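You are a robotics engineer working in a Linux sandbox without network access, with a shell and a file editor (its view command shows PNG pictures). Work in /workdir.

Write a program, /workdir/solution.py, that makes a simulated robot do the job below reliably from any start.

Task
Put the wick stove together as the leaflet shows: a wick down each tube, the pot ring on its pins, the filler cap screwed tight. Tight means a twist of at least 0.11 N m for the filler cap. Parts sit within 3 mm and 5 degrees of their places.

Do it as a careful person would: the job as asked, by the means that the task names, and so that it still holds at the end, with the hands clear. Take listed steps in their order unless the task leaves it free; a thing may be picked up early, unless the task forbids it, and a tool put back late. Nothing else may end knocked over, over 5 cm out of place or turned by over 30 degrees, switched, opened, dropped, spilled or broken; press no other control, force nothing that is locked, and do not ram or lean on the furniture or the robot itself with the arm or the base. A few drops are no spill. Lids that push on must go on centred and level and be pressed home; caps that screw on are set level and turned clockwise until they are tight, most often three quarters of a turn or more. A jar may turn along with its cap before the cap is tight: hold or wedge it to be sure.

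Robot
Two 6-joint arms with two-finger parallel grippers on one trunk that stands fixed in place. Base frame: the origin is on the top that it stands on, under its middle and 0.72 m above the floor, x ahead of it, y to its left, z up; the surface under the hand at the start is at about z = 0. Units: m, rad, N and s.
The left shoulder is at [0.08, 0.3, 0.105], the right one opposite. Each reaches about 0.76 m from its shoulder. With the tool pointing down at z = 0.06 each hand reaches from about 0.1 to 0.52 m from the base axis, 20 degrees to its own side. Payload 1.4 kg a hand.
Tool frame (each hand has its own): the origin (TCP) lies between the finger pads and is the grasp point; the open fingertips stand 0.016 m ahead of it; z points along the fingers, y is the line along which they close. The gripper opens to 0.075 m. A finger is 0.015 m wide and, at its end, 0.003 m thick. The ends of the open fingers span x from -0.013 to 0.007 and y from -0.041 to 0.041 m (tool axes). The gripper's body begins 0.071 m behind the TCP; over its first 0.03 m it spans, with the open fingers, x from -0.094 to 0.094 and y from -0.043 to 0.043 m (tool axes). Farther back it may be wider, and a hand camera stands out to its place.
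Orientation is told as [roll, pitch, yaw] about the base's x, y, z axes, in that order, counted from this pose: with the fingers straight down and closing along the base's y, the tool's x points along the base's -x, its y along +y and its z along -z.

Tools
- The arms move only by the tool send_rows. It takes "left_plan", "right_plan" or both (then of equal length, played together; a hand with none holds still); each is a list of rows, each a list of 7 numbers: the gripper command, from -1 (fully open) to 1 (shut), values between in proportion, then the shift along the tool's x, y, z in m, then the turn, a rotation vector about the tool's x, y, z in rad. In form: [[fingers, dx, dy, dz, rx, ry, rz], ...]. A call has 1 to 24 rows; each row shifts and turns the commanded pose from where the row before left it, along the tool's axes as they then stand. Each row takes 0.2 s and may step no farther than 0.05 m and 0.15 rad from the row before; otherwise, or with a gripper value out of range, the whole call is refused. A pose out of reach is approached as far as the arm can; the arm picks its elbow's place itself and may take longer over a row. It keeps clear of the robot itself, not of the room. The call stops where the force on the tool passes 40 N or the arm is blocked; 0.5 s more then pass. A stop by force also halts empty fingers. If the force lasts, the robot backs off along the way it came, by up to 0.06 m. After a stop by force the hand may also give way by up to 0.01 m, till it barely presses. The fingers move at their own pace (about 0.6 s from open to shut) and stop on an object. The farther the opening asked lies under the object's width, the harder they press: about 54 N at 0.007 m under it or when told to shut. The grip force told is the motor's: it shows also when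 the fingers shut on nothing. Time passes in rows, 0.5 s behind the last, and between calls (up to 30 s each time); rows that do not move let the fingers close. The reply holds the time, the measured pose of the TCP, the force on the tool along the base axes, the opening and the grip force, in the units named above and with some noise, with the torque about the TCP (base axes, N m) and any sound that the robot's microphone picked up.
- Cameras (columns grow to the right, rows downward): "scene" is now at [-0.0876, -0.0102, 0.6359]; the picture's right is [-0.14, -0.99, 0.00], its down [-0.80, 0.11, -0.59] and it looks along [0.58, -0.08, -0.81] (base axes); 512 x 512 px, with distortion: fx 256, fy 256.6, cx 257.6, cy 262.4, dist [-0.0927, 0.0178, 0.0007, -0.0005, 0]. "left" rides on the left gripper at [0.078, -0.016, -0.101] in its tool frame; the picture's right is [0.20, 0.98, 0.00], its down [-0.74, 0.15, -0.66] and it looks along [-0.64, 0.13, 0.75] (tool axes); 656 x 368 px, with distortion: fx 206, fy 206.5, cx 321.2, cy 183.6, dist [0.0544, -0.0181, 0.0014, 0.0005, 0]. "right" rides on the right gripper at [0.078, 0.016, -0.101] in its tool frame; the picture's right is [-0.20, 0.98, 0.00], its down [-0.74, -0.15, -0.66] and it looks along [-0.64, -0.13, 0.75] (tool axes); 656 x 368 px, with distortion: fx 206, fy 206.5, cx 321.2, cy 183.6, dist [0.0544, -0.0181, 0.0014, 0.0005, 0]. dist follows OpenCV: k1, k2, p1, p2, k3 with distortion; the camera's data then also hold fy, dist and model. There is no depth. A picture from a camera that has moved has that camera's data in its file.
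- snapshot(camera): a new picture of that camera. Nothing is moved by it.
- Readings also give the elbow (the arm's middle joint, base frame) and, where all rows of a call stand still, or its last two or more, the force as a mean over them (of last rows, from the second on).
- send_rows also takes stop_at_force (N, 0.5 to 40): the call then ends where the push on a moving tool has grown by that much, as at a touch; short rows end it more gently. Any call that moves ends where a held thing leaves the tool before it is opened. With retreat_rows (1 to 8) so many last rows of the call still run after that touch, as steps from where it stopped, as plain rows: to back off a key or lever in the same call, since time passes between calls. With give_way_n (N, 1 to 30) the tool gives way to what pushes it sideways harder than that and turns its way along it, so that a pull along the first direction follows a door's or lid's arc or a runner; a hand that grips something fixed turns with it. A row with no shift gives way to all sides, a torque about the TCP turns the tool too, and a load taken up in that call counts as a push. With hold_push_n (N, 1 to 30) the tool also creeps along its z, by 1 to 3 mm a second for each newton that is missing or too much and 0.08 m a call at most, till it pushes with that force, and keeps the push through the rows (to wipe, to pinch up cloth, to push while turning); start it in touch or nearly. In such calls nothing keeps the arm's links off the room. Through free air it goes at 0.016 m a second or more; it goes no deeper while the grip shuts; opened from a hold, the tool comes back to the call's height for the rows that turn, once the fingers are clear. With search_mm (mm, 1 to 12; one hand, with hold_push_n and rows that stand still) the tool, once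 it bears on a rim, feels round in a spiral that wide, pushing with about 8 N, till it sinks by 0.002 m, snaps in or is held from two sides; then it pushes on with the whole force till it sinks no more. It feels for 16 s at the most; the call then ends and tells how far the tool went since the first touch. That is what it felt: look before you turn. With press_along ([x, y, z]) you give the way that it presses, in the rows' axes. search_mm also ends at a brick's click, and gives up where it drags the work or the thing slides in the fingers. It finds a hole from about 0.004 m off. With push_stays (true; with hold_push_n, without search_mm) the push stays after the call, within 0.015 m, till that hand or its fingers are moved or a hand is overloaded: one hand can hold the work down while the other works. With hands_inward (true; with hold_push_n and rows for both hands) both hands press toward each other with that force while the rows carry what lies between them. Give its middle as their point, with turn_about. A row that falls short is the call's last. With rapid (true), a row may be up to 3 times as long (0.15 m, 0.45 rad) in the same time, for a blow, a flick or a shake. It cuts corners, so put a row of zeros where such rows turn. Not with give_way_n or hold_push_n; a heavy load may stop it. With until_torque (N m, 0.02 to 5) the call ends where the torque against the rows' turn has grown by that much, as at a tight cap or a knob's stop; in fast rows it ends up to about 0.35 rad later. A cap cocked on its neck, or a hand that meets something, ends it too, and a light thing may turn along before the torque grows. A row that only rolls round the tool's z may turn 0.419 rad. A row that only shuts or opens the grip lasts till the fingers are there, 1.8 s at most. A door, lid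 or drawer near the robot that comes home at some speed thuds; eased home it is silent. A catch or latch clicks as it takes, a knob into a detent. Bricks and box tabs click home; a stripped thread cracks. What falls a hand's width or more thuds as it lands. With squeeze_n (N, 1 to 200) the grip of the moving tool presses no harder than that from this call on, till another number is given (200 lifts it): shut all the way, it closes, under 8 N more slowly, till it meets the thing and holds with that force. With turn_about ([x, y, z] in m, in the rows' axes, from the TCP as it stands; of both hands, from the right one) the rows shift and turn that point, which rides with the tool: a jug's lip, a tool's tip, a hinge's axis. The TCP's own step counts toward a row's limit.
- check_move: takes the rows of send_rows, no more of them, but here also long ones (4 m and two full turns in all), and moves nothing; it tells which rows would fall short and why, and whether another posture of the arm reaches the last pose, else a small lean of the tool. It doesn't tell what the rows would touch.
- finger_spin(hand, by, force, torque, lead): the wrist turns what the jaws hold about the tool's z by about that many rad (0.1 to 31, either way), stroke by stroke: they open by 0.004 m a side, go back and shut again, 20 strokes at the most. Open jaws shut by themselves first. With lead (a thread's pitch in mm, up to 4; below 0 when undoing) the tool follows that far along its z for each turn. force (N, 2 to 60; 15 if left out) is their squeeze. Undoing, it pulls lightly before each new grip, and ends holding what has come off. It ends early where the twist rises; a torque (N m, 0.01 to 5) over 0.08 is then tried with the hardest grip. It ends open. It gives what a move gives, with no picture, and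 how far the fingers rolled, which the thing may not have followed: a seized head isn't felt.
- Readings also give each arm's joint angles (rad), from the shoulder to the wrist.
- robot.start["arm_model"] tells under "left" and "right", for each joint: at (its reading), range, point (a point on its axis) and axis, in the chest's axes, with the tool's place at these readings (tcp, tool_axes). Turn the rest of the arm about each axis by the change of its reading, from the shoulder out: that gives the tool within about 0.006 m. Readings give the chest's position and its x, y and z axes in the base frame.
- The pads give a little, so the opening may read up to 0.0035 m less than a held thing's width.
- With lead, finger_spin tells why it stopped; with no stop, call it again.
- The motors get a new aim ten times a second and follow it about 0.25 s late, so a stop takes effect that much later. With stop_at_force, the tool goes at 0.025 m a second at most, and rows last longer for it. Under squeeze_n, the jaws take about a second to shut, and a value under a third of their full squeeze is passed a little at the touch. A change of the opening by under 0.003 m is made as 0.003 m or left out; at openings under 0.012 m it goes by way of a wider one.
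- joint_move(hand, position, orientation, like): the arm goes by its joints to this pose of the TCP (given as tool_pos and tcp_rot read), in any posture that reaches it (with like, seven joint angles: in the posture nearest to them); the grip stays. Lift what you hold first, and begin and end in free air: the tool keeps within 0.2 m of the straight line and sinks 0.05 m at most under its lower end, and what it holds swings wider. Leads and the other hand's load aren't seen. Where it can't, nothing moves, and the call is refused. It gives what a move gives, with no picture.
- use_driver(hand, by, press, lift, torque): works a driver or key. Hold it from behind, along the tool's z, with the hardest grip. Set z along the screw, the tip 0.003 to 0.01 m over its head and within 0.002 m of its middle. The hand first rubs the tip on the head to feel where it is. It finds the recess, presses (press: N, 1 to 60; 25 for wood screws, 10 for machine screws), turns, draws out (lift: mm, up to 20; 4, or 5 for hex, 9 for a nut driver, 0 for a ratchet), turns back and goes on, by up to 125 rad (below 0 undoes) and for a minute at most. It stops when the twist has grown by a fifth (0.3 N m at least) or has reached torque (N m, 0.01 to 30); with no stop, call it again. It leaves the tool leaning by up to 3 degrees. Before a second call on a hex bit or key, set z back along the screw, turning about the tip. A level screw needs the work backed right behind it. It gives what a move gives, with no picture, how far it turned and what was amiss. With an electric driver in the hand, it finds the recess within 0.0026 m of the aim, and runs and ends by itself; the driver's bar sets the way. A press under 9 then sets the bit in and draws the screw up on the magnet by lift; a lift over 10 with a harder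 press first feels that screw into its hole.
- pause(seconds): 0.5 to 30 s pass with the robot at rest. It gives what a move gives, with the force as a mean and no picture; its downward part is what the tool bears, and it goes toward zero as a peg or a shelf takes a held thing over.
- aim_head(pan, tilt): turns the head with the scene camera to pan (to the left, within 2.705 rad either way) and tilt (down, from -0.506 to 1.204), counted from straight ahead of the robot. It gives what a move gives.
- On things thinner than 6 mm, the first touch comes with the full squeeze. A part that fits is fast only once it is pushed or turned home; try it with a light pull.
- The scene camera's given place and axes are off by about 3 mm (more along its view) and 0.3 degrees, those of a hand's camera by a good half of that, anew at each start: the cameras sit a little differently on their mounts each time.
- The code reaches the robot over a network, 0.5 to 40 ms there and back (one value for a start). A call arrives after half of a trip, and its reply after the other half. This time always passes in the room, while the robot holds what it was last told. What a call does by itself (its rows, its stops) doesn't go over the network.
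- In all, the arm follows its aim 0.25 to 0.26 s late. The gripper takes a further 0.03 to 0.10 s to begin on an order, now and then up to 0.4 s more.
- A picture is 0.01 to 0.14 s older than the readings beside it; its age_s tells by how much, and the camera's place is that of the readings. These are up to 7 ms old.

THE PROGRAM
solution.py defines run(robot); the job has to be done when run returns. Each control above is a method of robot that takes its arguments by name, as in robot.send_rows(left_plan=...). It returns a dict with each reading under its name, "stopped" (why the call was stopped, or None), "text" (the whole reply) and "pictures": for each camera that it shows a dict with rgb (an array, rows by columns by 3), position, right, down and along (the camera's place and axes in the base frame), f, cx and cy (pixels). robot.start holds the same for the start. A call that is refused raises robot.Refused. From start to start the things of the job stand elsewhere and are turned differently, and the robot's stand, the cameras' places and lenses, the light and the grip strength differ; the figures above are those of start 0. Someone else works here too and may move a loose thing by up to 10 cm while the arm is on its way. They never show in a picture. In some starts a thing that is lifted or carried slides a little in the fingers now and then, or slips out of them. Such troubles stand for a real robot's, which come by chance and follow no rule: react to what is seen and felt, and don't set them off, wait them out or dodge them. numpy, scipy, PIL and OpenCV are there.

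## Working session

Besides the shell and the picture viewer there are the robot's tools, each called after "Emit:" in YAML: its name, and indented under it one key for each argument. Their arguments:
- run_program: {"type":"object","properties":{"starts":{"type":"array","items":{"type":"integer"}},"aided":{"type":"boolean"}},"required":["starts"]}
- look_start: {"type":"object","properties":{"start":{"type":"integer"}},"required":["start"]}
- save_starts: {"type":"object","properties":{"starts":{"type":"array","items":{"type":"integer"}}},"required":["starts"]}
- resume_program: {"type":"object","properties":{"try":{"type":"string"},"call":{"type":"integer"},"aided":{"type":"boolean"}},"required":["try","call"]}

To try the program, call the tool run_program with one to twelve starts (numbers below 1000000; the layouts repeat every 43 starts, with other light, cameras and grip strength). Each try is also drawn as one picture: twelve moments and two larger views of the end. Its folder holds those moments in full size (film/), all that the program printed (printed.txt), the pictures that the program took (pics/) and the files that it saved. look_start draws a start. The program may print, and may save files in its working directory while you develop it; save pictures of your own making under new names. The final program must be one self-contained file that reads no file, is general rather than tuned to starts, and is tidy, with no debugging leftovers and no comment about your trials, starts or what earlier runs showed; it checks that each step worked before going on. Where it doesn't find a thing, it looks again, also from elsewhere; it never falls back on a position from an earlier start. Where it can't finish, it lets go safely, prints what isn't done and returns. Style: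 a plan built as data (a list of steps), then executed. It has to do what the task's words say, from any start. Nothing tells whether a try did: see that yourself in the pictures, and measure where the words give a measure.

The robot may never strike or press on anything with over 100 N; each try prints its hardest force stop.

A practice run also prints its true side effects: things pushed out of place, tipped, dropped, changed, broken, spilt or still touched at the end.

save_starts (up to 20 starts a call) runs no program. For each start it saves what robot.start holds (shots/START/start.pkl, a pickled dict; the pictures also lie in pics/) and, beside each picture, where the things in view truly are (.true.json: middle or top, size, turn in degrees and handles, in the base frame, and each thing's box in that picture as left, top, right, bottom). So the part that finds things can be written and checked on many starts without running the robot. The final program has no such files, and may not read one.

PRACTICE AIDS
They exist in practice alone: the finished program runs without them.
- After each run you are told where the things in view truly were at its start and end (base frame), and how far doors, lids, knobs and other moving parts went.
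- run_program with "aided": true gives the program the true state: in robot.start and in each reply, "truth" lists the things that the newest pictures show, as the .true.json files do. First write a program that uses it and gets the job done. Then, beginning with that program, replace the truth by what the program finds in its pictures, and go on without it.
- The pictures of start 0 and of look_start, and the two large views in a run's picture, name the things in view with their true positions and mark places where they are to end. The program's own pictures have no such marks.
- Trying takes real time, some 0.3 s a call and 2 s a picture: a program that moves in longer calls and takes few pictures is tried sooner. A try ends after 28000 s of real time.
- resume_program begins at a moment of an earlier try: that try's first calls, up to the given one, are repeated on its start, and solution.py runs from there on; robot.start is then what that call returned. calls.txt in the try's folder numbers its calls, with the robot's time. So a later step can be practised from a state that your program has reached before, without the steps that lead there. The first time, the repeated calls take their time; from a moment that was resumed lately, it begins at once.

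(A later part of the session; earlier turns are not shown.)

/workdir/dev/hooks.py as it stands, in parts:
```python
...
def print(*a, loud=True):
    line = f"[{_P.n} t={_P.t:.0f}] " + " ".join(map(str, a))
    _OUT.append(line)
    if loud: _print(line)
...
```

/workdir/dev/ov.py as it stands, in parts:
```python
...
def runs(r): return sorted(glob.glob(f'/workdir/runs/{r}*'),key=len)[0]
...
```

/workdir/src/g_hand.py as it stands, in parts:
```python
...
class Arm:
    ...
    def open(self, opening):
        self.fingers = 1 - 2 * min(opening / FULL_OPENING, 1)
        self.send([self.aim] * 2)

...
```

```bash
cd /workdir && cat src/m_*.py dev/hooks.py dev/drops.py dev/build.sh
```

```text
# ======================================================================================
# Carrying out the plan.
# ======================================================================================

ATTEMPTS, PLACE_TOLERANCE, TILT_TOLERANCE, SCREWED_DOWN = 7, 0.003, 5 * DEG, 0.002


def is_seated(bench, part, step, highest=PLACE_TOLERANCE):
    side, up, tilt = off_seat(bench, part, step)
    return side < PLACE_TOLERANCE + 0.001 and -PLACE_TOLERANCE < up < highest and tilt < TILT_TOLERANCE


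def locate(bench, part, step):
    find(bench, [part], seats=[seat_of(bench, step)] + ([hole_of(bench, part)] if part.shape is WICK else []))
    if not part.known:
        raise Setback(f"the {part.name} isn't to be found")


def fetch(bench, part, step):
    """Takes a part in a hold that suits its seat; if there is none, it is first laid down another way."""
    moves = seatings(bench, part, step)
    for _ in range(3):
        move = best_move(bench, part, part.frame(), moves)
        if move.cost < 8:
            break
        detour = best_detour(bench, part, takings_of(bench, part), moves)
        if detour.cost >= move.cost:
            break
        park(bench, detour.arm.partner)
        take(bench, part, detour)
        lay_down(bench, detour.arm, detour.setting)
        locate(bench, part, step)
    else:
        move = best_move(bench, part, part.frame(), moves)
    if move.arm is None:
        if part.shape in PLAIN_TUBES:
            part.put(part.parent, end_for_end(part, part.frame()), doubt(1.5, 2))
        raise Setback(f"no hand can take the {part.name}")
    post_watch(bench, part, step, move)
    take(bench, part, move)
    return move


def go_on_holding(bench, part, step):
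    """The move for a part that is still in the hand after a setback.

    If its hold no longer suits, or has failed twice, the part is put down and there is no move."""
    arm = part.parent
    if part.shape is CAP:
        looks = [Look(bench, hand.camera, bench.look(hand.camera), [part]) for hand in bench.arms]
        part.put(arm, right_way_round(bench, part, part.frame(), looks), doubt(1, 1))
    part.loosen(2 * SLID_IN_HAND)
    bench.sees(arm.camera, part)
    arm.hold, arm.failed_holds = hold_now(arm), arm.failed_holds + 1
    setting = setting_stance(Room(bench, arm, [part], NO_BALLS), bench, part, step, arm.hold)
    if (setting.tool is None or arm.failed_holds >= 2) and put_aside(bench, arm, seatings(bench, part, step)):
        return None
    if setting.tool is None:
        raise Setback(f"the {part.name} has slid in the fingers")
    move = Move(setting.cost, arm, arm.hold, None, setting.tool)
    post_watch(bench, part, step, move)
    return move


def confirm(bench, part, step):
    """Looks whether a part that was let go sits in its place, and if in doubt looks from elsewhere."""
    bench.stove.loosen(doubt(0.7, 0, 0, 0.4))
    part.put(bench.stove, seat_of(bench, step), doubt(1, 1.5, 2, 0.5))
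    highest = SCREWED_DOWN if step.twist else PLACE_TOLERANCE
    if not (any([bench.sees(arm.camera, part) for arm in bench.arms]) and is_seated(bench, part, step, highest)):
        locate(bench, part, step)
        if not is_seated(bench, part, step, highest):
            raise Setback(f"the {part.name} doesn't sit in its place")


def fit_part(bench, part, step):
    """One attempt at a step, from whatever state the part is in."""
    move = go_on_holding(bench, part, step) if part.held() else None
    untouched = part.shape is WICK and not move and not any(arm.mishaps for arm in bench.arms)
    if not move and not untouched:
        locate(bench, part, step)
    if not move and not is_seated(bench, part, step, PLACE_TOLERANCE + step.release * bool(step.twist)):
        move = fetch(bench, part, step)
    if move:
        set_down(bench, part, step, move)
        if step.twist:
            park(bench, move.arm.partner)
            start_thread(bench, move.arm, part, step)
        let_go(bench, move.arm)
    if step.twist:
        screw_tight(bench, part, step)
    confirm(bench, part, step)
    part.ride(bench.stove)
    part.fitted = True


def review(bench):
    """After a fall: finds the fallen part, and takes back the steps whose parts it has knocked out of their places."""
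    fitted = [(part, step) for part, step in zip(bench.parts, PLAN) if part.fitted and part.shape is not WICK]
    if not fitted:
        return
    find(bench, [bench.fallen])
    sightings = {part: set() for part, _ in fitted}
    for arm in bench.arms:
        look, _ = look_at(bench, carry(bench.stove.frame(), BURNER), [], arms=[arm], near=0.23)
        for part, _ in fitted:
            sightings[part].add(bench.sight(look.picture, arm.camera, part, UNSETTLED))
    for part, step in fitted:
        if sightings[part] - {None} == {False} or not is_seated(bench, part, step):
            find(bench, [part], seats=[seat_of(bench, step)])
            part.fitted = not part.known or is_seated(bench, part, step)
            if part.fitted:
                part.put(bench.stove, seat_of(bench, step), doubt(1, 1))
                part.known = True


def recover(bench):
    """Opens a hand that holds nothing, and looks what a setback has changed about the stove."""
    for arm in bench.arms:
        if arm.fingers == SHUT and not (arm.load and arm.grips()):
            bench.fallen = arm.load
            release(bench, arm)
    if bench.stove.known and bench.sight(bench.shoot(bench.head), bench.head, bench.stove, PUSHED) is False:
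        find_stove(bench)
    if bench.fallen:
        review(bench)
        bench.fallen = None


def persist(bench, attempt):
    """Makes attempts till one succeeds. Whatever has gone wrong, the next one begins with a fresh look."""
    for arm in bench.arms:
        arm.mishaps.clear()
    for count in range(ATTEMPTS):
        try:
            if count:
                recover(bench)
            attempt(bench)
            return True
        except Exception as setback:
            print(f"setback: {setback}")
            for arm in bench.arms:
                arm.mishaps.append(arm.joints)
    return False


def to_do(bench):
    return [(part, step) for part, step in zip(bench.parts, PLAN) if not part.fitted]


def do_next_step(bench):
    fit_part(bench, *to_do(bench)[0])


def clear_hands(bench):
    for arm in bench.arms:
        if arm.load and not put_aside(bench, arm):
            raise Setback(f"there is no place to put the {arm.load.name} down")
    for arm in sorted(bench.arms, key=lambda arm: -arm.tool[2, 3]):
        park(bench, arm)


def run(robot):
    bench = Bench(robot)
    if persist(bench, survey):
        for _ in range(2 * len(PLAN)):
            if not to_do(bench) or not persist(bench, do_next_step):
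                break
    if bench.stove.known:
        persist(bench, clear_hands)
    left = [step.name for _, step in to_do(bench)]
    print("not done: " + ", ".join(left) if left else "the stove is put together")


# ------------------------------------------------------------------ dev hooks
import pickle as _pk, time as _time, traceback as _tb
np.set_printoptions(precision=4, suppress=True, linewidth=220)
_LOG = []
_OUT = []
_print = print
def print(*a, loud=True):
    line = f"[{_P.n} t={_P.t:.0f}] " + " ".join(map(str, a))
    _OUT.append(line)
    if loud: _print(line)
def _note(*a): print(*a, loud=False)
def _mm(d): return f"{(np.asarray(d[:3])*1000).round(1)} {(np.asarray(d[3:])/DEG).round(1)}"
class _P:
    n = 0; t = 0; truth = None; last = None; bench = None
    def __init__(s, robot): s.robot = robot; s.start = robot.start; s.Refused = robot.Refused; _P.truth = robot.start.get("truth")
    def __getattr__(s, name):
        def call(**k):
            _P.n += 1
            r = getattr(s.robot, name)(**k)
            _P.t = r.get("time", _P.t)
            if r.get("truth"): _P.truth = r["truth"]
            if name != "snapshot":
                _P.last = r
                hs = [h for h in SIDES if h + "_plan" in k or k.get("hand") == h]
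                for h in hs:
                    _note(f"   {name} {h} rows={len(k.get(h+'_plan',()))} p={np.array(r[h+'_tool_pos'])} F={r[h+'_force']} T={r[h+'_wrist_torque']} w={r[h+'_gripper_width']} g={r[h+'_gripper_force']}",
                          {a: b for a, b in k.items() if 'plan' not in a} or "", r["stopped"] or "", [l for l in r["text"].split("\n") if not l.startswith(("time", "left_", "right_", "chest", "head", "left joints", "right joints"))] or "")
            return r
        return call
_sight = Bench.sight
def _sight_logged(bench, picture, camera, thing, *a, **k):
    before = thing.frame(); cam0 = camera.frame(); _FITS.clear()
    res = _sight(bench, picture, camera, thing, *a, **k)
    rel = gap(inverse(cam0) @ before, inverse(camera.frame()) @ thing.frame())
    who = "scene" if camera is bench.head else camera.parent.side
    _note(f"      see {who} {thing.name}: {res} " + " ".join(f"{m.score:.2f}/{m.extent:.0f}" for m in _FITS[:4] if m) + f" moved {length(rel[:3])*1000:.1f}mm {length(rel[3:])/DEG:.1f}deg")
    if _P.truth and res and thing.kind:
        m = thing.middle() + (thing.frame()[:3, :3] @ [0, 0.009, 0] if thing.name == "pot ring" else 0)
        os = [o for o in _P.truth if thing.name in o["name"]]; tank = [o for o in _P.truth if o["name"] == "stove tank"]
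        if os:
            o = min(os, key=lambda o: length(m - o["centre"])); off = carry(bench.stove.frame(), [0, -0.021, 0.096]) - tank[0]["centre"] if tank else 0
            _OUT[-1] += f" | err {((m - o['centre'] - off) * 1000).round(1)} tilt {tilt_of(thing.frame())/DEG:.0f}/{o['tilt']} z {o['foot_top_z']}"
    _LOG.append(dict(n=_P.n, who=who, cam=camera.frame(), name=thing.name, frame=thing.frame(), before=camera.frame() @ inverse(cam0) @ before, res=res,
                     all=[(t.name, t.frame()) for t in bench.things()], balls=np.vstack([a.balls() for a in bench.arms]).astype(np.float32), truth=_P.truth))
    return res
Bench.sight = _sight_logged
_FITS = []
_fit = fit
def fit(*a, **k):
    m = _fit(*a, **k); _FITS.append(m); return m
def _traced(name):
    f = globals()[name]
    def g(*a, **k):
        _note(f"> {name}", *[getattr(x, "name", getattr(x, "side", "")) for x in a]); t = _time.process_time()
        try: return f(*a, **k)
        finally: _note(f"< {name} cpu {_time.process_time()-t:.1f}s")
    globals()[name] = g
for _n in "take set_down let_go post_watch fit_part survey screw_tight start_thread find lay_down put_aside recover confirm park review".split():
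    if _n in globals(): _traced(_n)
_off = off_seat
def off_seat(bench, part, step):
    r = _off(bench, part, step); _note(f"      off_seat {part.name}: side {r[0]*1000:.1f} up {r[1]*1000:.1f} tilt {r[2]/DEG:.1f}"); return r
_init = Bench.__init__
def _init2(s, robot): _init(s, robot); _P.bench = s
Bench.__init__ = _init2
_run = run
def run(robot):
    try:
        _run(_P(robot))
    except BaseException:
        print(_tb.format_exc())
    finally:
        b = _P.bench
        for a in b.arms: _note(a.side, "errors", _mm(a.errors[:6]), (a.errors[6:12] / DEG).round(2), "cam", a.camera.pose[:3, 3])
        for t in b.things(): _note(t.name, _mm(gap(b.stove.frame(), t.frame())))
        print("finished; cpu", round(_time.process_time()))
        _pk.dump(_LOG, open("log.pkl", "wb")); open("trace.txt", "w").write("\n".join(_OUT))

_bc = best_candidate
def best_candidate(bench, part, looks, *a):
    c = _bc(bench, part, looks, *a)
    if c.pose is not None: _note(f"      candidate {part.name}: ev {c.evidence:.0f} wit {c.witnesses} at {carry(c.pose, part.shape.middle).round(3)} tilt {tilt_of(c.pose)/DEG:.0f} looks {len(looks)}")
    return c
_take = take
def take(bench, part, move):
    _note(f"  move {part.name} {move.arm.side} cost {move.cost:.1f} lean {np.arctan2(move.hold.pose[0,2],-move.hold.pose[2,2])/DEG:.0f} grip {move.hold.grip.point} from {part.middle().round(3)} tilt {tilt_of(part.frame())/DEG:.0f}")
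    return _take(bench, part, move)

_persist = persist
def persist(bench, attempt):
    def g(b):
        try: attempt(b)
        except Setback: raise
        except Exception: print("BUG", _tb.format_exc()); raise
    return _persist(bench, g)
_recover = recover
def recover(bench):
    try: _recover(bench)
    except Setback: raise
    except Exception: print("BUG", _tb.format_exc()); raise


# dev: let parts fall on their way, to exercise the recovery
_DROP_NAMES = ["wick", "inner sleeve", "flame spreader", "wind shield", "outer sleeve", "pot ring", "filler cap"]
_DROP_P = {"wick": 0.34, "pot ring": 0.5}
_decided, _rng, _armed = set(), None, [False]
_set_down = set_down
def set_down(bench, part, step, move):
    global _rng
    _rng = _rng or np.random.default_rng(int(abs(bench.robot.start["left_tool_pos"][2]) * 1e4 + abs(bench.head.pose[0, 3]) * 1e7))
    _armed[0] = part not in _decided and part.name in _DROP_NAMES and _rng.random() < _DROP_P.get(part.name, 0.8)
    _decided.add(part)
    return _set_down(bench, part, step, move)
_send = Arm.send
def _send_drop(arm, aims, **k):
    if _armed[0] and arm.load and len(aims) > 8:
        _armed[0] = False
        n = int(_rng.uniform(0.1, 0.95) * (len(aims) - 2))
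        _send(arm, aims[:n])
        arm.fingers = 1 - 2 * min((arm.hold.grip.width + 0.012) / FULL_OPENING, 1)
        _send(arm, aims[n:n + 2] + aims[n + 1:n + 2])
        print("DROPPED", arm.load.name, arm.load.middle().round(3), "stove", arm.load.belief.members[6].frame()[:2, 3].round(3) if 0 else _P.bench.stove.frame()[:2, 3].round(3))
        arm.fingers = SHUT
        _send(arm, [arm.aim] * 4)
        raise Setback("dev drop")
    return _send(arm, aims, **k)
Arm.send = _send_drop
_persist2 = persist
def persist(bench, attempt):
    ok = _persist2(bench, attempt)
    if not ok and attempt is do_next_step:
        part = to_do(bench)[0][0]
        print("GAVE UP ON", part.name, part.known, part.middle().round(3), round(tilt_of(part.frame()) / DEG))
        for arm in bench.arms:
            if arm.load: _persist2(bench, clear_hands)
        part.fitted = True
        return True
    return ok
#!/bin/bash
cd /workdir; python3 - "$@" <<'P'
import glob,sys
t="\n\n".join(open(f).read().strip("\n")+"\n" for f in sorted(glob.glob('src/*.py')))
for n in sys.argv[1:]: t+=open(f'dev/{n}.py').read()
open('solution.py','w').write(t); compile(t,'solution.py','exec'); print(len(t.split("\n")),'lines')
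P
```

```bash
cd /workdir && cat dev/replay.py dev/t.sh dev/ov.py dev/pic.py; ls runs | tail -20; for s in 87 102 96 107; do echo == $s; grep -v '^\[[0-9]* t=[0-9]*\]  ' runs/026_start$s/trace.txt | grep -E 'DROPPED|setback|GAVE|not done|together' | cut -c1-150; done
```

```text
from ov import *
from collections import Counter,defaultdict
def hides_new(l,pinch):
    eye=l['cam'][:3,3]; b=l['balls']; b=b[np.linalg.norm(b[:,:3]-eye,axis=1)>b[:,3]+0.015]+[0,0,0,0.0015]
    S=Solids([(f,shape_of(n).solids) for n,f in l['all'] if not (n==l['name'] and np.abs(f-l['frame']).max()<1e-9)]+[(np.eye(4),ROBOT_STAND[1:])])
    return lambda P:S.hide(eye,P,0.0015)|balls_hide(b,eye,P)|(np.linalg.norm(P-pinch,axis=1)<0.012)
stats=defaultdict(Counter); bad=[]
for r in sys.argv[1:]:
    run=runs(r); L=pickle.load(open(run+'/log.pkl','rb'))
    for l in L:
        if l['name'] in('stove','board') or l['who']=='scene' or not l['truth']: continue
        sh=shape_of(l['name']); f=l['frame']; m=carry(f,sh.middle); fr=dict(l['all'])
        os_=[o for o in l['truth'] if l['name'] in o['name']]; tank=[o for o in l['truth'] if o['name']=='stove tank']
        if not os_ or not tank or l['name']=='pot ring': continue
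        o=min(os_,key=lambda o:length(m-o['centre'])); off=carry(fr['stove'],[0,-0.021,0.096])-tank[0]['centre']
        if length(m-o['centre']-off)>0.0028 or abs(tilt_of(f)/DEG-o['tilt'])>2.5: continue
        b=l['balls']; d=sh.body.distance(carry(inverse(f),b[:,:3]))-b[:,3]; k=d.argmin(); held=d[k]<0.001
        own=('left' if k<len(b)//2 else 'right')==l['who']
        cat=(l['name'],'held own' if held and own else 'held other' if held else 'seated' if length((m-fr['stove'][:3,3])[:2])<0.135 and m[2]>0.07 else 'loose')
        pinch=carry(f,KINDS[l['name']].grips[0].point) if held and l['name']=='wick' else np.ones(3)*9
        pic=Picture(load_pic(run,l['n'])); H=hides_new(l,pinch)
        lee=lever(-f[:3,:3]@sh.middle); base=lee*doubt(1.2,1.2); sp=base@base.T
        start=nudged(f,base@RANDOM.normal(size=6)*0.6)
        match=fit(pic,l['cam'],sh,start,sp,H)
        if match is None or match.extent<LEAST_EXTENT: stats[cat]['none']+=1; continue
        if cat[1]!='held other':
            if held:
                axes=l['cam'][:3,:3]; x=unit(np.cross(axes[:,0],UP)); ow=lever(f[:3,3]-(pinch if pinch[0]<9 else m))@np.c_[np.r_[x*0.003,0,0,0],np.r_[UP*0.004,0,0,0],np.r_[0,0,0,axes[:,0]*8*DEG]]
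            else: ow=lee*(UNSETTLED if cat[1]=='seated' or l['name']=='wick' else SHIFTED)
            moved=fit(pic,l['cam'],sh,start,sp+ow@ow.T,H)
            if is_clear(moved) and moved.score>match.score+0.08 and moved.evidence>match.evidence+2: match=moved; stats[cat]['slack']+=1
        dist=length(carry(match.pose,sh.middle)-m)
        res='false' if not is_fair(match) else 'jump' if dist>0.0035 else 'ok'
        stats[cat][res]+=1
        if res=='jump' or (res=='false' and cat[1]!='held other'): bad.append(f"{r} {l['n']} {cat} {res} {match.score:.2f}/{match.extent:.0f} {dist*1000:.1f}")
for c in sorted(stats): print(c,dict(stats[c]))
print("\n".join(bad[:40]))
#!/bin/bash
awk -v a=$2 -v b=$3 '{n=substr($1,2)+0; if(n>=a && n<=b) print}' /workdir/runs/$1/trace.txt | grep -vE "${4:-board|see .* stove|^\S+ \S+ <}" | sed -E 's/ +/ /g; s/send_rows //; s/ t=[0-9]+//' | cut -c1-${W:-170}
"""ov.py RUN name n1 n2 ... : overlays of logged sightings (cyan before, magenta after). name '*' = all sighted in that picture"""
from lib import *
import os
def shape_of(name): return {'stove':STOVE,'board':BOARD}.get(name) or KINDS[name].shape
def load_pic(run,n,who=None):
    calls=[l.split() for l in open(run+'/calls.txt')]; snaps=[int(c[0]) for c in calls if c[3]=='snapshot']
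    files=sorted([f for f in glob.glob(run+'/pics/*.json') if 'true' not in f and not os.path.basename(f).startswith('000')],key=lambda f:int(os.path.basename(f).split('_')[0]))
    f=files[snaps.index(n+OFFSET(run))-len(snaps)]
    j=json.load(open(f)); j['rgb']=np.array(Image.open(f[:-4]+'png').convert('RGB')); return j
def OFFSET(run): return int(os.environ.get('OFF',0))
def runs(r): return sorted(glob.glob(f'/workdir/runs/{r}*'),key=len)[0]
def hides_of(l):
    eye=l['cam'][:3,3]; b=l['balls']; b=b[np.linalg.norm(b[:,:3]-eye,axis=1)>b[:,3]+0.015]+[0,0,0,0.0015]
    S=Solids([(f,shape_of(n).solids) for n,f in l['all'] if not (n==l['name'] and np.abs(f-l['frame']).max()<1e-9)]+[(np.eye(4),ROBOT_STAND[1:])])
    return lambda P:(S.entry(eye,P)<1)|balls_hide(b,eye,P)
if __name__=='__main__':
    run=runs(sys.argv[1]); L=pickle.load(open(run+'/log.pkl','rb')); name=sys.argv[2]; ims=[]
    size=int(os.environ.get('S',110)); ns=list(map(int,sys.argv[3:])); out=int(os.environ.get('O',440)); raw=os.environ.get('RAW')
    for n in ns:
        ls=[l for l in L if l['n']==n and (name=='*' or name in l['name'])]
        if not ls: print('none at',n); continue
        shot=load_pic(run,n,ls[0]['who']); pic=Picture(shot); im=None
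        uvs=[[pic.trace(l['cam'],shape_of(l['name']),l[k],hides_of(l)).pixels for l in ls] for k in ('before','frame')]
        a,b=(np.vstack(u) for u in uvs)
        crop=around(b if len(b) else np.array([[328,184.]]),size,shot['rgb'].shape) if size<368 else None; sc=out/size if crop else 1.5
        if raw: ims.append(label(draw(shot['rgb'],[],sc,crop),n))
        im=draw(shot['rgb'],a,sc,crop,(0,255,255)); im=draw(shot['rgb'],b,sc,crop,im=im); ims.append(label(im,f"{n} {ls[0]['who']} {ls[-1]['res']}"))
    tile(ims,min(len(ims),int(os.environ.get('C',3))))
"""pic.py RUN n1 n2 ...: the raw pictures of these calls"""
from ov import *
run=runs(sys.argv[1]); ims=[label(draw(load_pic(run,int(n))['rgb'],[],float(os.environ.get('Z',1)),None),n) for n in sys.argv[2:]]
tile(ims,min(len(ims),int(os.environ.get('C',2))))
023_start18
023_start19
023_start27
023_start34
023_start36
023_start4
023_start6
024_start3
025_start23
025_start44
025_start47
025_start49
025_start59
025_start70
025_start77
025_start79
026_start102
026_start107
026_start87
026_start96
== 87
[91 t=260] DROPPED wick [0.284 0.213 0.166] stove [0.315 0.085]
[92 t=262] setback: dev drop
[105 t=292] setback: the wick isn't where it was
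[119 t=333] setback: the wick isn't where it was
[144 t=414] setback: the wick isn't where it was
[167 t=477] setback: the wick isn't where it was
[199 t=568] setback: the wick isn't where it was
[225 t=645] setback: the wick isn't where it was
[225 t=645] GAVE UP ON wick True [0.281 0.029 0.107] 95
[274 t=718] DROPPED wick [0.374 0.146 0.216] stove [0.316 0.085]
[275 t=720] setback: dev drop
[462 t=1042] DROPPED inner sleeve [0.327 0.083 0.209] stove [0.316 0.085]
[463 t=1047] setback: dev drop
[546 t=1187] DROPPED wind shield [0.44  0.299 0.199] stove [0.317 0.085]
[547 t=1189] setback: dev drop
[561 t=1206] setback: the wind shield isn't to be seen in the hand
[600 t=1273] setback: the wind shield isn't to be seen in the hand
[660 t=1360] DROPPED outer sleeve [0.258 0.302 0.193] stove [0.317 0.084]
[661 t=1362] setback: dev drop
[675 t=1381] setback: the outer sleeve isn't to be seen in the hand
[739 t=1495] DROPPED pot ring [ 0.432 -0.016  0.261] stove [0.317 0.084]
[740 t=1496] setback: dev drop
[777 t=1565] setback: something is in the way of the right hand
[847 t=1691] DROPPED filler cap [ 0.3   -0.097  0.108] stove [0.317 0.084]
[848 t=1694] setback: dev drop
[994 t=1987] the stove is put together
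== 102
[76 t=174] DROPPED wick [0.327 0.02  0.168] stove [ 0.318 -0.021]
[77 t=176] setback: dev drop
[268 t=435] DROPPED inner sleeve [0.45  0.033 0.23 ] stove [ 0.318 -0.022]
[269 t=439] setback: dev drop
[390 t=747] DROPPED flame spreader [ 0.304 -0.079  0.222] stove [ 0.319 -0.021]
[391 t=749] setback: dev drop
[522 t=981] DROPPED outer sleeve [0.359 0.055 0.332] stove [ 0.32  -0.013]
[523 t=983] setback: dev drop
[612 t=1165] DROPPED pot ring [ 0.432 -0.131  0.235] stove [ 0.318 -0.022]
[613 t=1166] setback: dev drop
[679 t=1286] DROPPED filler cap [ 0.231 -0.159  0.11 ] stove [ 0.318 -0.022]
[680 t=1288] setback: dev drop
[807 t=1534] the stove is put together
== 96
[114 t=278] DROPPED wick [0.302 0.029 0.291] stove [ 0.265 -0.072]
[115 t=280] setback: dev drop
[121 t=291] setback: no hand can take the wick
[126 t=302] setback: no hand can take the wick
[132 t=319] setback: no hand can take the wick
[214 t=459] DROPPED wick [ 0.316 -0.043  0.207] stove [ 0.266 -0.072]
[215 t=461] setback: dev drop
[242 t=533] setback: no hand can take the wick
[264 t=579] setback: the fingers missed the wick
[312 t=742] setback: the wick isn't to be found
[337 t=801] setback: the fingers missed the wick
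[475 t=1049] DROPPED inner sleeve [0.325 0.044 0.304] stove [ 0.266 -0.073]
[476 t=1054] setback: dev drop
[529 t=1242] setback: the inner sleeve isn't to be found
[582 t=1442] setback: the inner sleeve isn't to be found
[672 t=1679] DROPPED flame spreader [ 0.301 -0.053  0.306] stove [ 0.266 -0.073]
[673 t=1681] setback: dev drop
[725 t=1807] setback: the flame spreader isn't where it was
[744 t=1864] setback: the flame spreader isn't where it was
[754 t=1887] setback: the flame spreader isn't where it was
[764 t=1909] setback: the flame spreader isn't where it was
[776 t=1940] setback: the flame spreader isn't where it was
[865 t=2102] DROPPED wind shield [ 0.332 -0.02   0.283] stove [ 0.266 -0.073]
[866 t=2103] setback: dev drop
[958 t=2270] DROPPED outer sleeve [0.149 0.068 0.268] stove [ 0.266 -0.074]
[959 t=2271] setback: dev drop
[1110 t=2854] setback: the outer sleeve isn't to be found
[1157 t=3062] setback: the outer sleeve isn't to be found
[1207 t=3259] setback: the outer sleeve isn't to be found
[1255 t=3444] setback: the outer sleeve isn't to be found
[1290 t=3588] setback: the left arm has no free way
[1332 t=3758] setback: the left arm has no place to go to
[1332 t=3758] GAVE UP ON outer sleeve False [0.149 0.068 0.268] 12
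[1384 t=3847] DROPPED filler cap [ 0.262 -0.199  0.115] stove [ 0.266 -0.073]
[1385 t=3850] setback: dev drop
[1536 t=4212] setback: the filler cap doesn't go into its seat
[1568 t=4237] setback: the filler cap doesn't go into its seat
[1785 t=4546] the stove is put together
== 107
[61 t=210] DROPPED wick [0.297 0.127 0.21 ] stove [0.266 0.029]
[62 t=212] setback: dev drop
[76 t=261] setback: the wick isn't where it was
[93 t=311] setback: no hand can take the wick
[170 t=448] DROPPED wick [0.298 0.162 0.147] stove [0.266 0.029]
[171 t=450] setback: dev drop
[202 t=530] setback: the fingers missed the wick
[227 t=592] setback: the fingers missed the wick
[275 t=728] setback: the fingers missed the wick
[292 t=800] setback: the wick isn't where it was
[307 t=839] setback: no hand can take the wick
[357 t=997] setback: the wick isn't to be found
[357 t=997] GAVE UP ON wick False [0.241 0.08  0.11 ] 81
[472 t=1139] DROPPED wick [0.33  0.092 0.192] stove [0.267 0.029]
[473 t=1141] setback: dev drop
[490 t=1181] setback: the wick isn't where it was
[504 t=1217] setback: the wick isn't where it was
[518 t=1255] setback: the wick isn't where it was
[536 t=1314] setback: the wick isn't where it was
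[542 t=1327] setback: no hand can take the wick
[549 t=1347] setback: no hand can take the wick
[549 t=1347] GAVE UP ON wick True [ 0.488 -0.326  0.007] 91
[623 t=1481] DROPPED inner sleeve [0.285 0.051 0.186] stove [0.266 0.029]
[624 t=1486] setback: dev drop
[712 t=1685] setback: something is in the way of the left hand
[728 t=1713] setback: the inner sleeve isn't to be seen in the hand
[828 t=1874] DROPPED wind shield [0.474 0.275 0.141] stove [0.266 0.029]
[829 t=1876] setback: dev drop
[891 t=2051] setback: the inner sleeve doesn't sit in its place
[960 t=2172] DROPPED outer sleeve [0.304 0.203 0.25 ] stove [0.266 0.029]
[961 t=2173] setback: dev drop
[1105 t=2510] DROPPED filler cap [ 0.244 -0.277  0.086] stove [0.267 0.028]
[1106 t=2513] setback: dev drop
[1234 t=2751] the stove is put together
```

```bash
cd /workdir && W=220 dev/t.sh 026_start87 544 604 | head -90
```

```text
[544] see left wind shield: True 0.64/164 0.65/164 moved 3.4mm 1.0deg | err [-1. 0.3 0.8] tilt 2/2 z [0.054, 0.114]
[544] > set_down wind shield wind shield 
[545] left rows=4 p=[0.417 0.4086 0.1684] F=[1.5, 1.1, -2.3] T=[0.13, -0.06, -0.03] w=0.0032 g=60.4 
[546] left rows=3 p=[0.4356 0.3591 0.2161] F=[0.6, -0.9, -0.9] T=[0.02, 0.0, 0.0] w=0.0151 g=0.1 
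[546] DROPPED wind shield [0.44 0.299 0.199] stove [0.317 0.085]
[547] left rows=4 p=[0.4352 0.3592 0.2164] F=[-1.1, -0.5, 0.3] T=[0.0, 0.0, 0.01] w=0.0008 g=0.1 
[547] setback: dev drop
[547] > recover 
[548] > fit_part wind shield wind shield
[549] see left wind shield: False 0.07/159 0.08/159 moved 0.0mm 0.0deg
[549] > post_watch wind shield wind shield 
[549] > set_down wind shield wind shield 
[550] left rows=20 p=[0.3639 0.1281 0.2707] F=[-0.2, 0.2, 0.0] T=[-0.04, 0.0, 0.01] w=0.0008 g=0.0 
[550] > post_watch wind shield wind shield 
[551] see left wind shield: False 0.07/166 0.07/166 moved 0.0mm 0.0deg
[552] see right wind shield: False 0.08/111 moved 0.0mm 0.0deg
[552] > post_watch wind shield wind shield 
[553] right rows=11 p=[ 0.3158 -0.088 0.2402] F=[-0.8, 0.5, -0.1] T=[0.03, -0.03, 0.01] w=0.0745 g=0.1 
[554] see right wind shield: False 0.08/121 moved 0.0mm 0.0deg
[555] see left wind shield: False 0.07/160 0.09/162 moved 0.0mm 0.0deg
[555] > post_watch wind shield wind shield 
[556] right rows=7 p=[ 0.3144 -0.0664 0.1636] F=[-0.5, 0.1, 0.6] T=[-0.01, 0.03, -0.01] w=0.0745 g=0.0 
[557] see right wind shield: None moved 0.0mm 0.0deg
[558] see left wind shield: False 0.09/140 0.12/155 moved 0.0mm 0.0deg
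[558] > post_watch wind shield wind shield 
[559] right rows=5 p=[ 0.3356 -0.0754 0.1582] F=[-2.2, 0.4, -0.3] T=[0.04, 0.02, 0.02] w=0.0745 g=0.1 
[560] see right wind shield: None moved 0.0mm 0.0deg
[561] see left wind shield: False 0.10/164 0.12/166 moved 0.0mm 0.0deg
[561] setback: the wind shield isn't to be seen in the hand
[561] > recover 
[562] > fit_part wind shield wind shield
[563] see left wind shield: False 0.09/151 0.12/166 moved 0.0mm 0.0deg
[563] > put_aside left 
[563] > lay_down left 
[563] > park right
[564] right rows=15 p=[ 0.3511 -0.3024 0.2219] F=[2.0, 0.4, 0.6] T=[0.01, 0.0, -0.03] w=0.0745 g=0.2 
[565] left rows=21 p=[0.357 0.4707 0.1174] F=[1.0, -0.3, 0.0] T=[0.0, 0.04, 0.04] w=0.0008 g=0.1 
[566] see left wind shield: False 0.04/134 0.09/173 moved 0.0mm 0.0deg
[567] left rows=10 p=[0.3564 0.4714 0.0758] F=[-0.3, -0.7, 1.1] T=[0.01, -0.01, -0.02] w=0.0008 g=0.0 
[568] see left wind shield: False 0.11/165 0.20/148 moved 0.0mm 0.0deg
[569] left rows=5 p=[0.356 0.4711 0.0589] F=[-0.2, -0.1, 1.0] T=[0.0, 0.03, -0.05] w=0.0008 g=0.1 
[569] > let_go left
[570] left rows=2 p=[0.3562 0.4709 0.0586] F=[0.6, -0.8, 0.8] T=[-0.04, -0.01, 0.0] w=0.0178 g=0.2 
[571] left rows=6 p=[0.359 0.4699 0.0996] F=[3.8, 1.2, 0.3] T=[-0.03, 0.08, -0.08] w=0.0178 g=0.1 
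[571] > find 
[571] candidate wind shield: ev 0 wit 0 at [0.398 0.424 0.041] tilt 0 looks 0
[572] left rows=5 p=[0.3591 0.47 0.1432] F=[0.7, 0.6, -0.5] T=[0.0, -0.01, -0.01] w=0.0178 g=0.0 
[573] left rows=9 p=[0.3356 0.4568 0.1649] F=[0.3, 0.3, 1.4] T=[0.0, 0.01, 0.02] w=0.0178 g=0.0 
[574] candidate wind shield: ev 79 wit 1 at [0.438 0.353 0.057] tilt 12 looks 1
[575] left rows=10 p=[0.3932 0.2496 0.1866] F=[-2.6, 0.8, -3.2] T=[-0.02, 0.07, -0.08] w=0.0178 g=0.2 
[576] candidate wind shield: ev 178 wit 2 at [0.437 0.353 0.056] tilt 12 looks 2
[576] off_seat wind shield: side 288.8 up -76.4 tilt 12.5
[576] > post_watch wind shield wind shield 
[577] right rows=11 p=[ 0.3581 -0.081 0.1782] F=[-3.8, -2.4, -3.0] T=[0.01, -0.03, 0.01] w=0.0745 g=0.0 
[577] move wind shield left cost 2.5 lean 50 grip (0, -0.0655, 0.044) from [0.437 0.353 0.056] tilt 12
[577] > take wind shield 
[578] left rows=2 p=[0.3932 0.2496 0.187 ] F=[-1.3, 0.2, -1.1] T=[-0.01, 0.0, 0.01] w=0.0178 g=0.1 
[579] left rows=7 p=[0.4515 0.2929 0.1412] F=[0.5, -0.5, 1.1] T=[-0.01, 0.04, -0.02] w=0.0178 g=0.0 
[580] see left wind shield: True 0.80/198 0.81/198 moved 2.0mm 0.1deg | err [0.3 0.9 0.8] tilt 12/13 z [0.012, 0.101]
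[581] left rows=5 p=[0.451 0.293 0.1174] F=[-0.2, -0.1, 1.3] T=[-0.02, 0.02, -0.09] w=0.0178 g=0.0 
[582] see left wind shield: True 0.68/191 0.68/191 moved 0.2mm 0.0deg | err [0.3 0.8 0.8] tilt 12/13 z [0.012, 0.101]
[583] left rows=5 p=[0.4516 0.2885 0.0806] F=[-0.4, 0.7, 0.4] T=[0.0, 0.01, 0.0] w=0.0178 g=0.1 
[584] left rows=3 p=[0.4516 0.2886 0.0807] F=[-0.5, 0.5, 0.5] T=[-0.03, 0.02, 0.0] w=0.0178 g=0.1 
[585] left rows=3 p=[0.4525 0.2885 0.0822] F=[-0.2, 0.3, -0.2] T=[-0.02, 0.01, -0.02] w=0.0178 g=0.0 
[586] left rows=4 p=[0.4524 0.2885 0.0821] F=[0.1, 0.3, 0.0] T=[-0.07, 0.05, -0.01] w=0.0038 g=59.8 {'squeeze_n': 50} 
[587] left rows=7 p=[0.4457 0.2936 0.1274] F=[-0.1, 0.0, -1.7] T=[-0.05, -0.05, 0.06] w=0.0038 g=60.0 
[588] see left wind shield: None moved 0.0mm 0.0deg
[588] > set_down wind shield wind shield 
[589] left rows=23 p=[0.2483 0.0804 0.2667] F=[-0.8, 0.6, -1.3] T=[-0.01, 0.08, 0.01] w=0.0038 g=59.8 
[589] > post_watch wind shield wind shield 
[590] see left wind shield: None moved 0.0mm 0.0deg
[591] see right wind shield: None moved 0.0mm 0.0deg
[591] > post_watch wind shield wind shield 
[592] right rows=24 p=[ 0.2772 -0.0654 0.188 ] F=[0.8, -0.4, 1.8] T=[-0.04, 0.01, -0.02] w=0.0745 g=0.1 
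[593] see right wind shield: None moved 0.0mm 0.0deg
[594] see left wind shield: None moved 0.0mm 0.0deg
[594] > post_watch wind shield wind shield 
[595] right rows=11 p=[ 0.382 -0.0524 0.2588] F=[-0.1, 0.6, 0.1] T=[-0.04, 0.02, 0.03] w=0.0745 g=0.1 
[596] see right wind shield: None moved 0.0mm 0.0deg
[597] see left wind shield: None moved 0.0mm 0.0deg
[597] > post_watch wind shield wind shield 
[598] right rows=6 p=[ 0.3601 -0.0601 0.2305] F=[0.0, 0.5, -0.3] T=[-0.01, -0.01, -0.03] w=0.0745 g=0.0 
[599] see right wind shield: None moved 0.0mm 0.0deg
[600] see left wind shield: None moved 0.0mm 0.0deg
[600] setback: the wind shield isn't to be seen in the hand
[600] > recover 
[601] > fit_part wind shield wind shield
[602] see left wind shield: None moved 0.0mm 0.0deg
[602] > post_watch wind shield wind shield 
[602] > set_down wind shield wind shield 
```

```bash
cd /workdir && W=220 dev/t.sh 026_start87 602 632 | head -50; cd dev && python3 - <<'E'
from ov import *
run=runs('026_start87'); L=pickle.load(open(run+'/log.pkl','rb'))
for l in L:
    if l['n'] in (582,588,590,591,602,606) and 'shield' in l['name']: print(l['n'],l['who'],l['frame'][:3].round(3).tolist(),l['cam'][:3,3].round(3))
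E
Z=1 python3 pic.py 026_start87 588 591 593 596
```

```text
[602] see left wind shield: None moved 0.0mm 0.0deg
[602] > post_watch wind shield wind shield 
[602] > set_down wind shield wind shield 
[603] left rows=4 p=[0.2489 0.0806 0.2653] F=[-1.0, -0.2, -2.3] T=[0.0, 0.13, -0.03] w=0.0038 g=60.4 
[603] > post_watch wind shield wind shield 
[604] see left wind shield: None moved 0.0mm 0.0deg
[605] see right wind shield: None moved 0.0mm 0.0deg
[605] > post_watch wind shield wind shield 
[606] right rows=9 p=[ 0.2231 -0.0508 0.1402] F=[0.6, 0.2, 1.0] T=[0.01, 0.06, 0.04] w=0.0745 g=0.0 
[607] see right wind shield: True 0.49/130 moved 0.5mm 0.7deg | err [ 0.8 -1.1 0.3] tilt 2/2 z [0.213, 0.274]
[608] see left wind shield: None moved 0.0mm 0.0deg
[608] > post_watch wind shield wind shield 
[609] right rows=8 p=[ 0.2866 -0.0684 0.2028] F=[-3.0, 0.9, -2.0] T=[0.0, -0.01, -0.01] w=0.0745 g=0.1 
[610] see right wind shield: True 0.37/145 moved 2.3mm 0.6deg | err [ 1.3 -3.6 0.1] tilt 2/2 z [0.213, 0.274]
[611] see left wind shield: None moved 0.0mm 0.0deg
[611] > post_watch wind shield wind shield 
[612] right rows=10 p=[ 0.2647 -0.0469 0.1403] F=[-0.1, -0.4, -1.7] T=[0.06, 0.0, 0.01] w=0.0745 g=0.0 
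[613] see right wind shield: None moved 0.0mm 0.0deg
[614] see left wind shield: None moved 0.0mm 0.0deg
[615] left rows=8 p=[0.2503 0.0781 0.2186] F=[0.1, -0.7, -0.7] T=[0.03, 0.07, -0.03] w=0.0038 g=60.1 
[616] see left wind shield: None moved 0.0mm 0.0deg
[617] see right wind shield: None moved 0.0mm 0.0deg
[617] > post_watch wind shield wind shield 
[618] right rows=18 p=[ 0.3359 -0.0641 0.19 ] F=[-0.2, 0.6, 0.0] T=[-0.01, -0.02, -0.01] w=0.0745 g=0.0 
[619] see right wind shield: None moved 0.0mm 0.0deg
[620] see left wind shield: None moved 0.0mm 0.0deg
[620] > post_watch wind shield wind shield 
[621] right rows=19 p=[ 0.2606 -0.0457 0.1402] F=[1.9, 2.1, 2.1] T=[0.05, 0.0, -0.01] w=0.0745 g=0.2 
[622] see right wind shield: True 0.44/53 moved 1.1mm 0.4deg | err [ 1. -1.2 0.8] tilt 1/1 z [0.168, 0.226]
[623] see left wind shield: None moved 0.0mm 0.0deg
[623] > post_watch wind shield wind shield 
[624] right rows=16 p=[ 0.3611 -0.0254 0.2955] F=[-0.9, 0.0, 0.2] T=[-0.03, -0.02, -0.01] w=0.0745 g=0.0 
[625] see right wind shield: True 0.62/81 moved 2.0mm 0.4deg | err [0.5 0.6 0.8] tilt 1/1 z [0.168, 0.226]
[626] see left wind shield: None moved 0.0mm 0.0deg
[627] left rows=7 p=[0.2506 0.0739 0.1831] F=[0.6, -1.5, -2.8] T=[0.0, 0.07, 0.03] w=0.0038 g=59.8 
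[628] see left wind shield: None moved 0.0mm 0.0deg
[629] see right wind shield: True 0.72/107 moved 0.4mm 0.1deg | err [0.4 1.4 0.5] tilt 1/1 z [0.134, 0.191]
[630] left rows=4 p=[0.2498 0.0733 0.1706] F=[-1.1, 0.3, -1.4] T=[-0.02, 0.15, -0.01] w=0.0038 g=60.2 
[631] see left wind shield: None moved 0.0mm 0.0deg
[632] see right wind shield: True 0.73/123 moved 0.3mm 0.1deg | err [0.1 1.5 0.5] tilt 0/0 z [0.123, 0.179]
582 left [[0.488, -0.86, 0.152, 0.433], [0.848, 0.508, 0.154, 0.35], [-0.209, 0.054, 0.976, 0.03]] [0.334 0.259 0.149]
588 left [[0.474, -0.861, 0.184, 0.424], [0.85, 0.502, 0.16, 0.355], [-0.23, 0.081, 0.97, 0.075]] [0.33  0.259 0.163]
590 left [[0.816, 0.577, 0.024, 0.313], [-0.577, 0.816, -0.022, 0.09], [-0.033, 0.004, 0.999, 0.218]] [0.218 0.206 0.276]
591 right [[0.816, 0.577, 0.024, 0.313], [-0.577, 0.817, -0.022, 0.09], [-0.033, 0.004, 0.999, 0.218]] [ 0.283 -0.132  0.26 ]
602 left [[0.817, 0.577, 0.024, 0.313], [-0.576, 0.817, -0.023, 0.091], [-0.033, 0.004, 0.999, 0.218]] [0.218 0.206 0.276]
```

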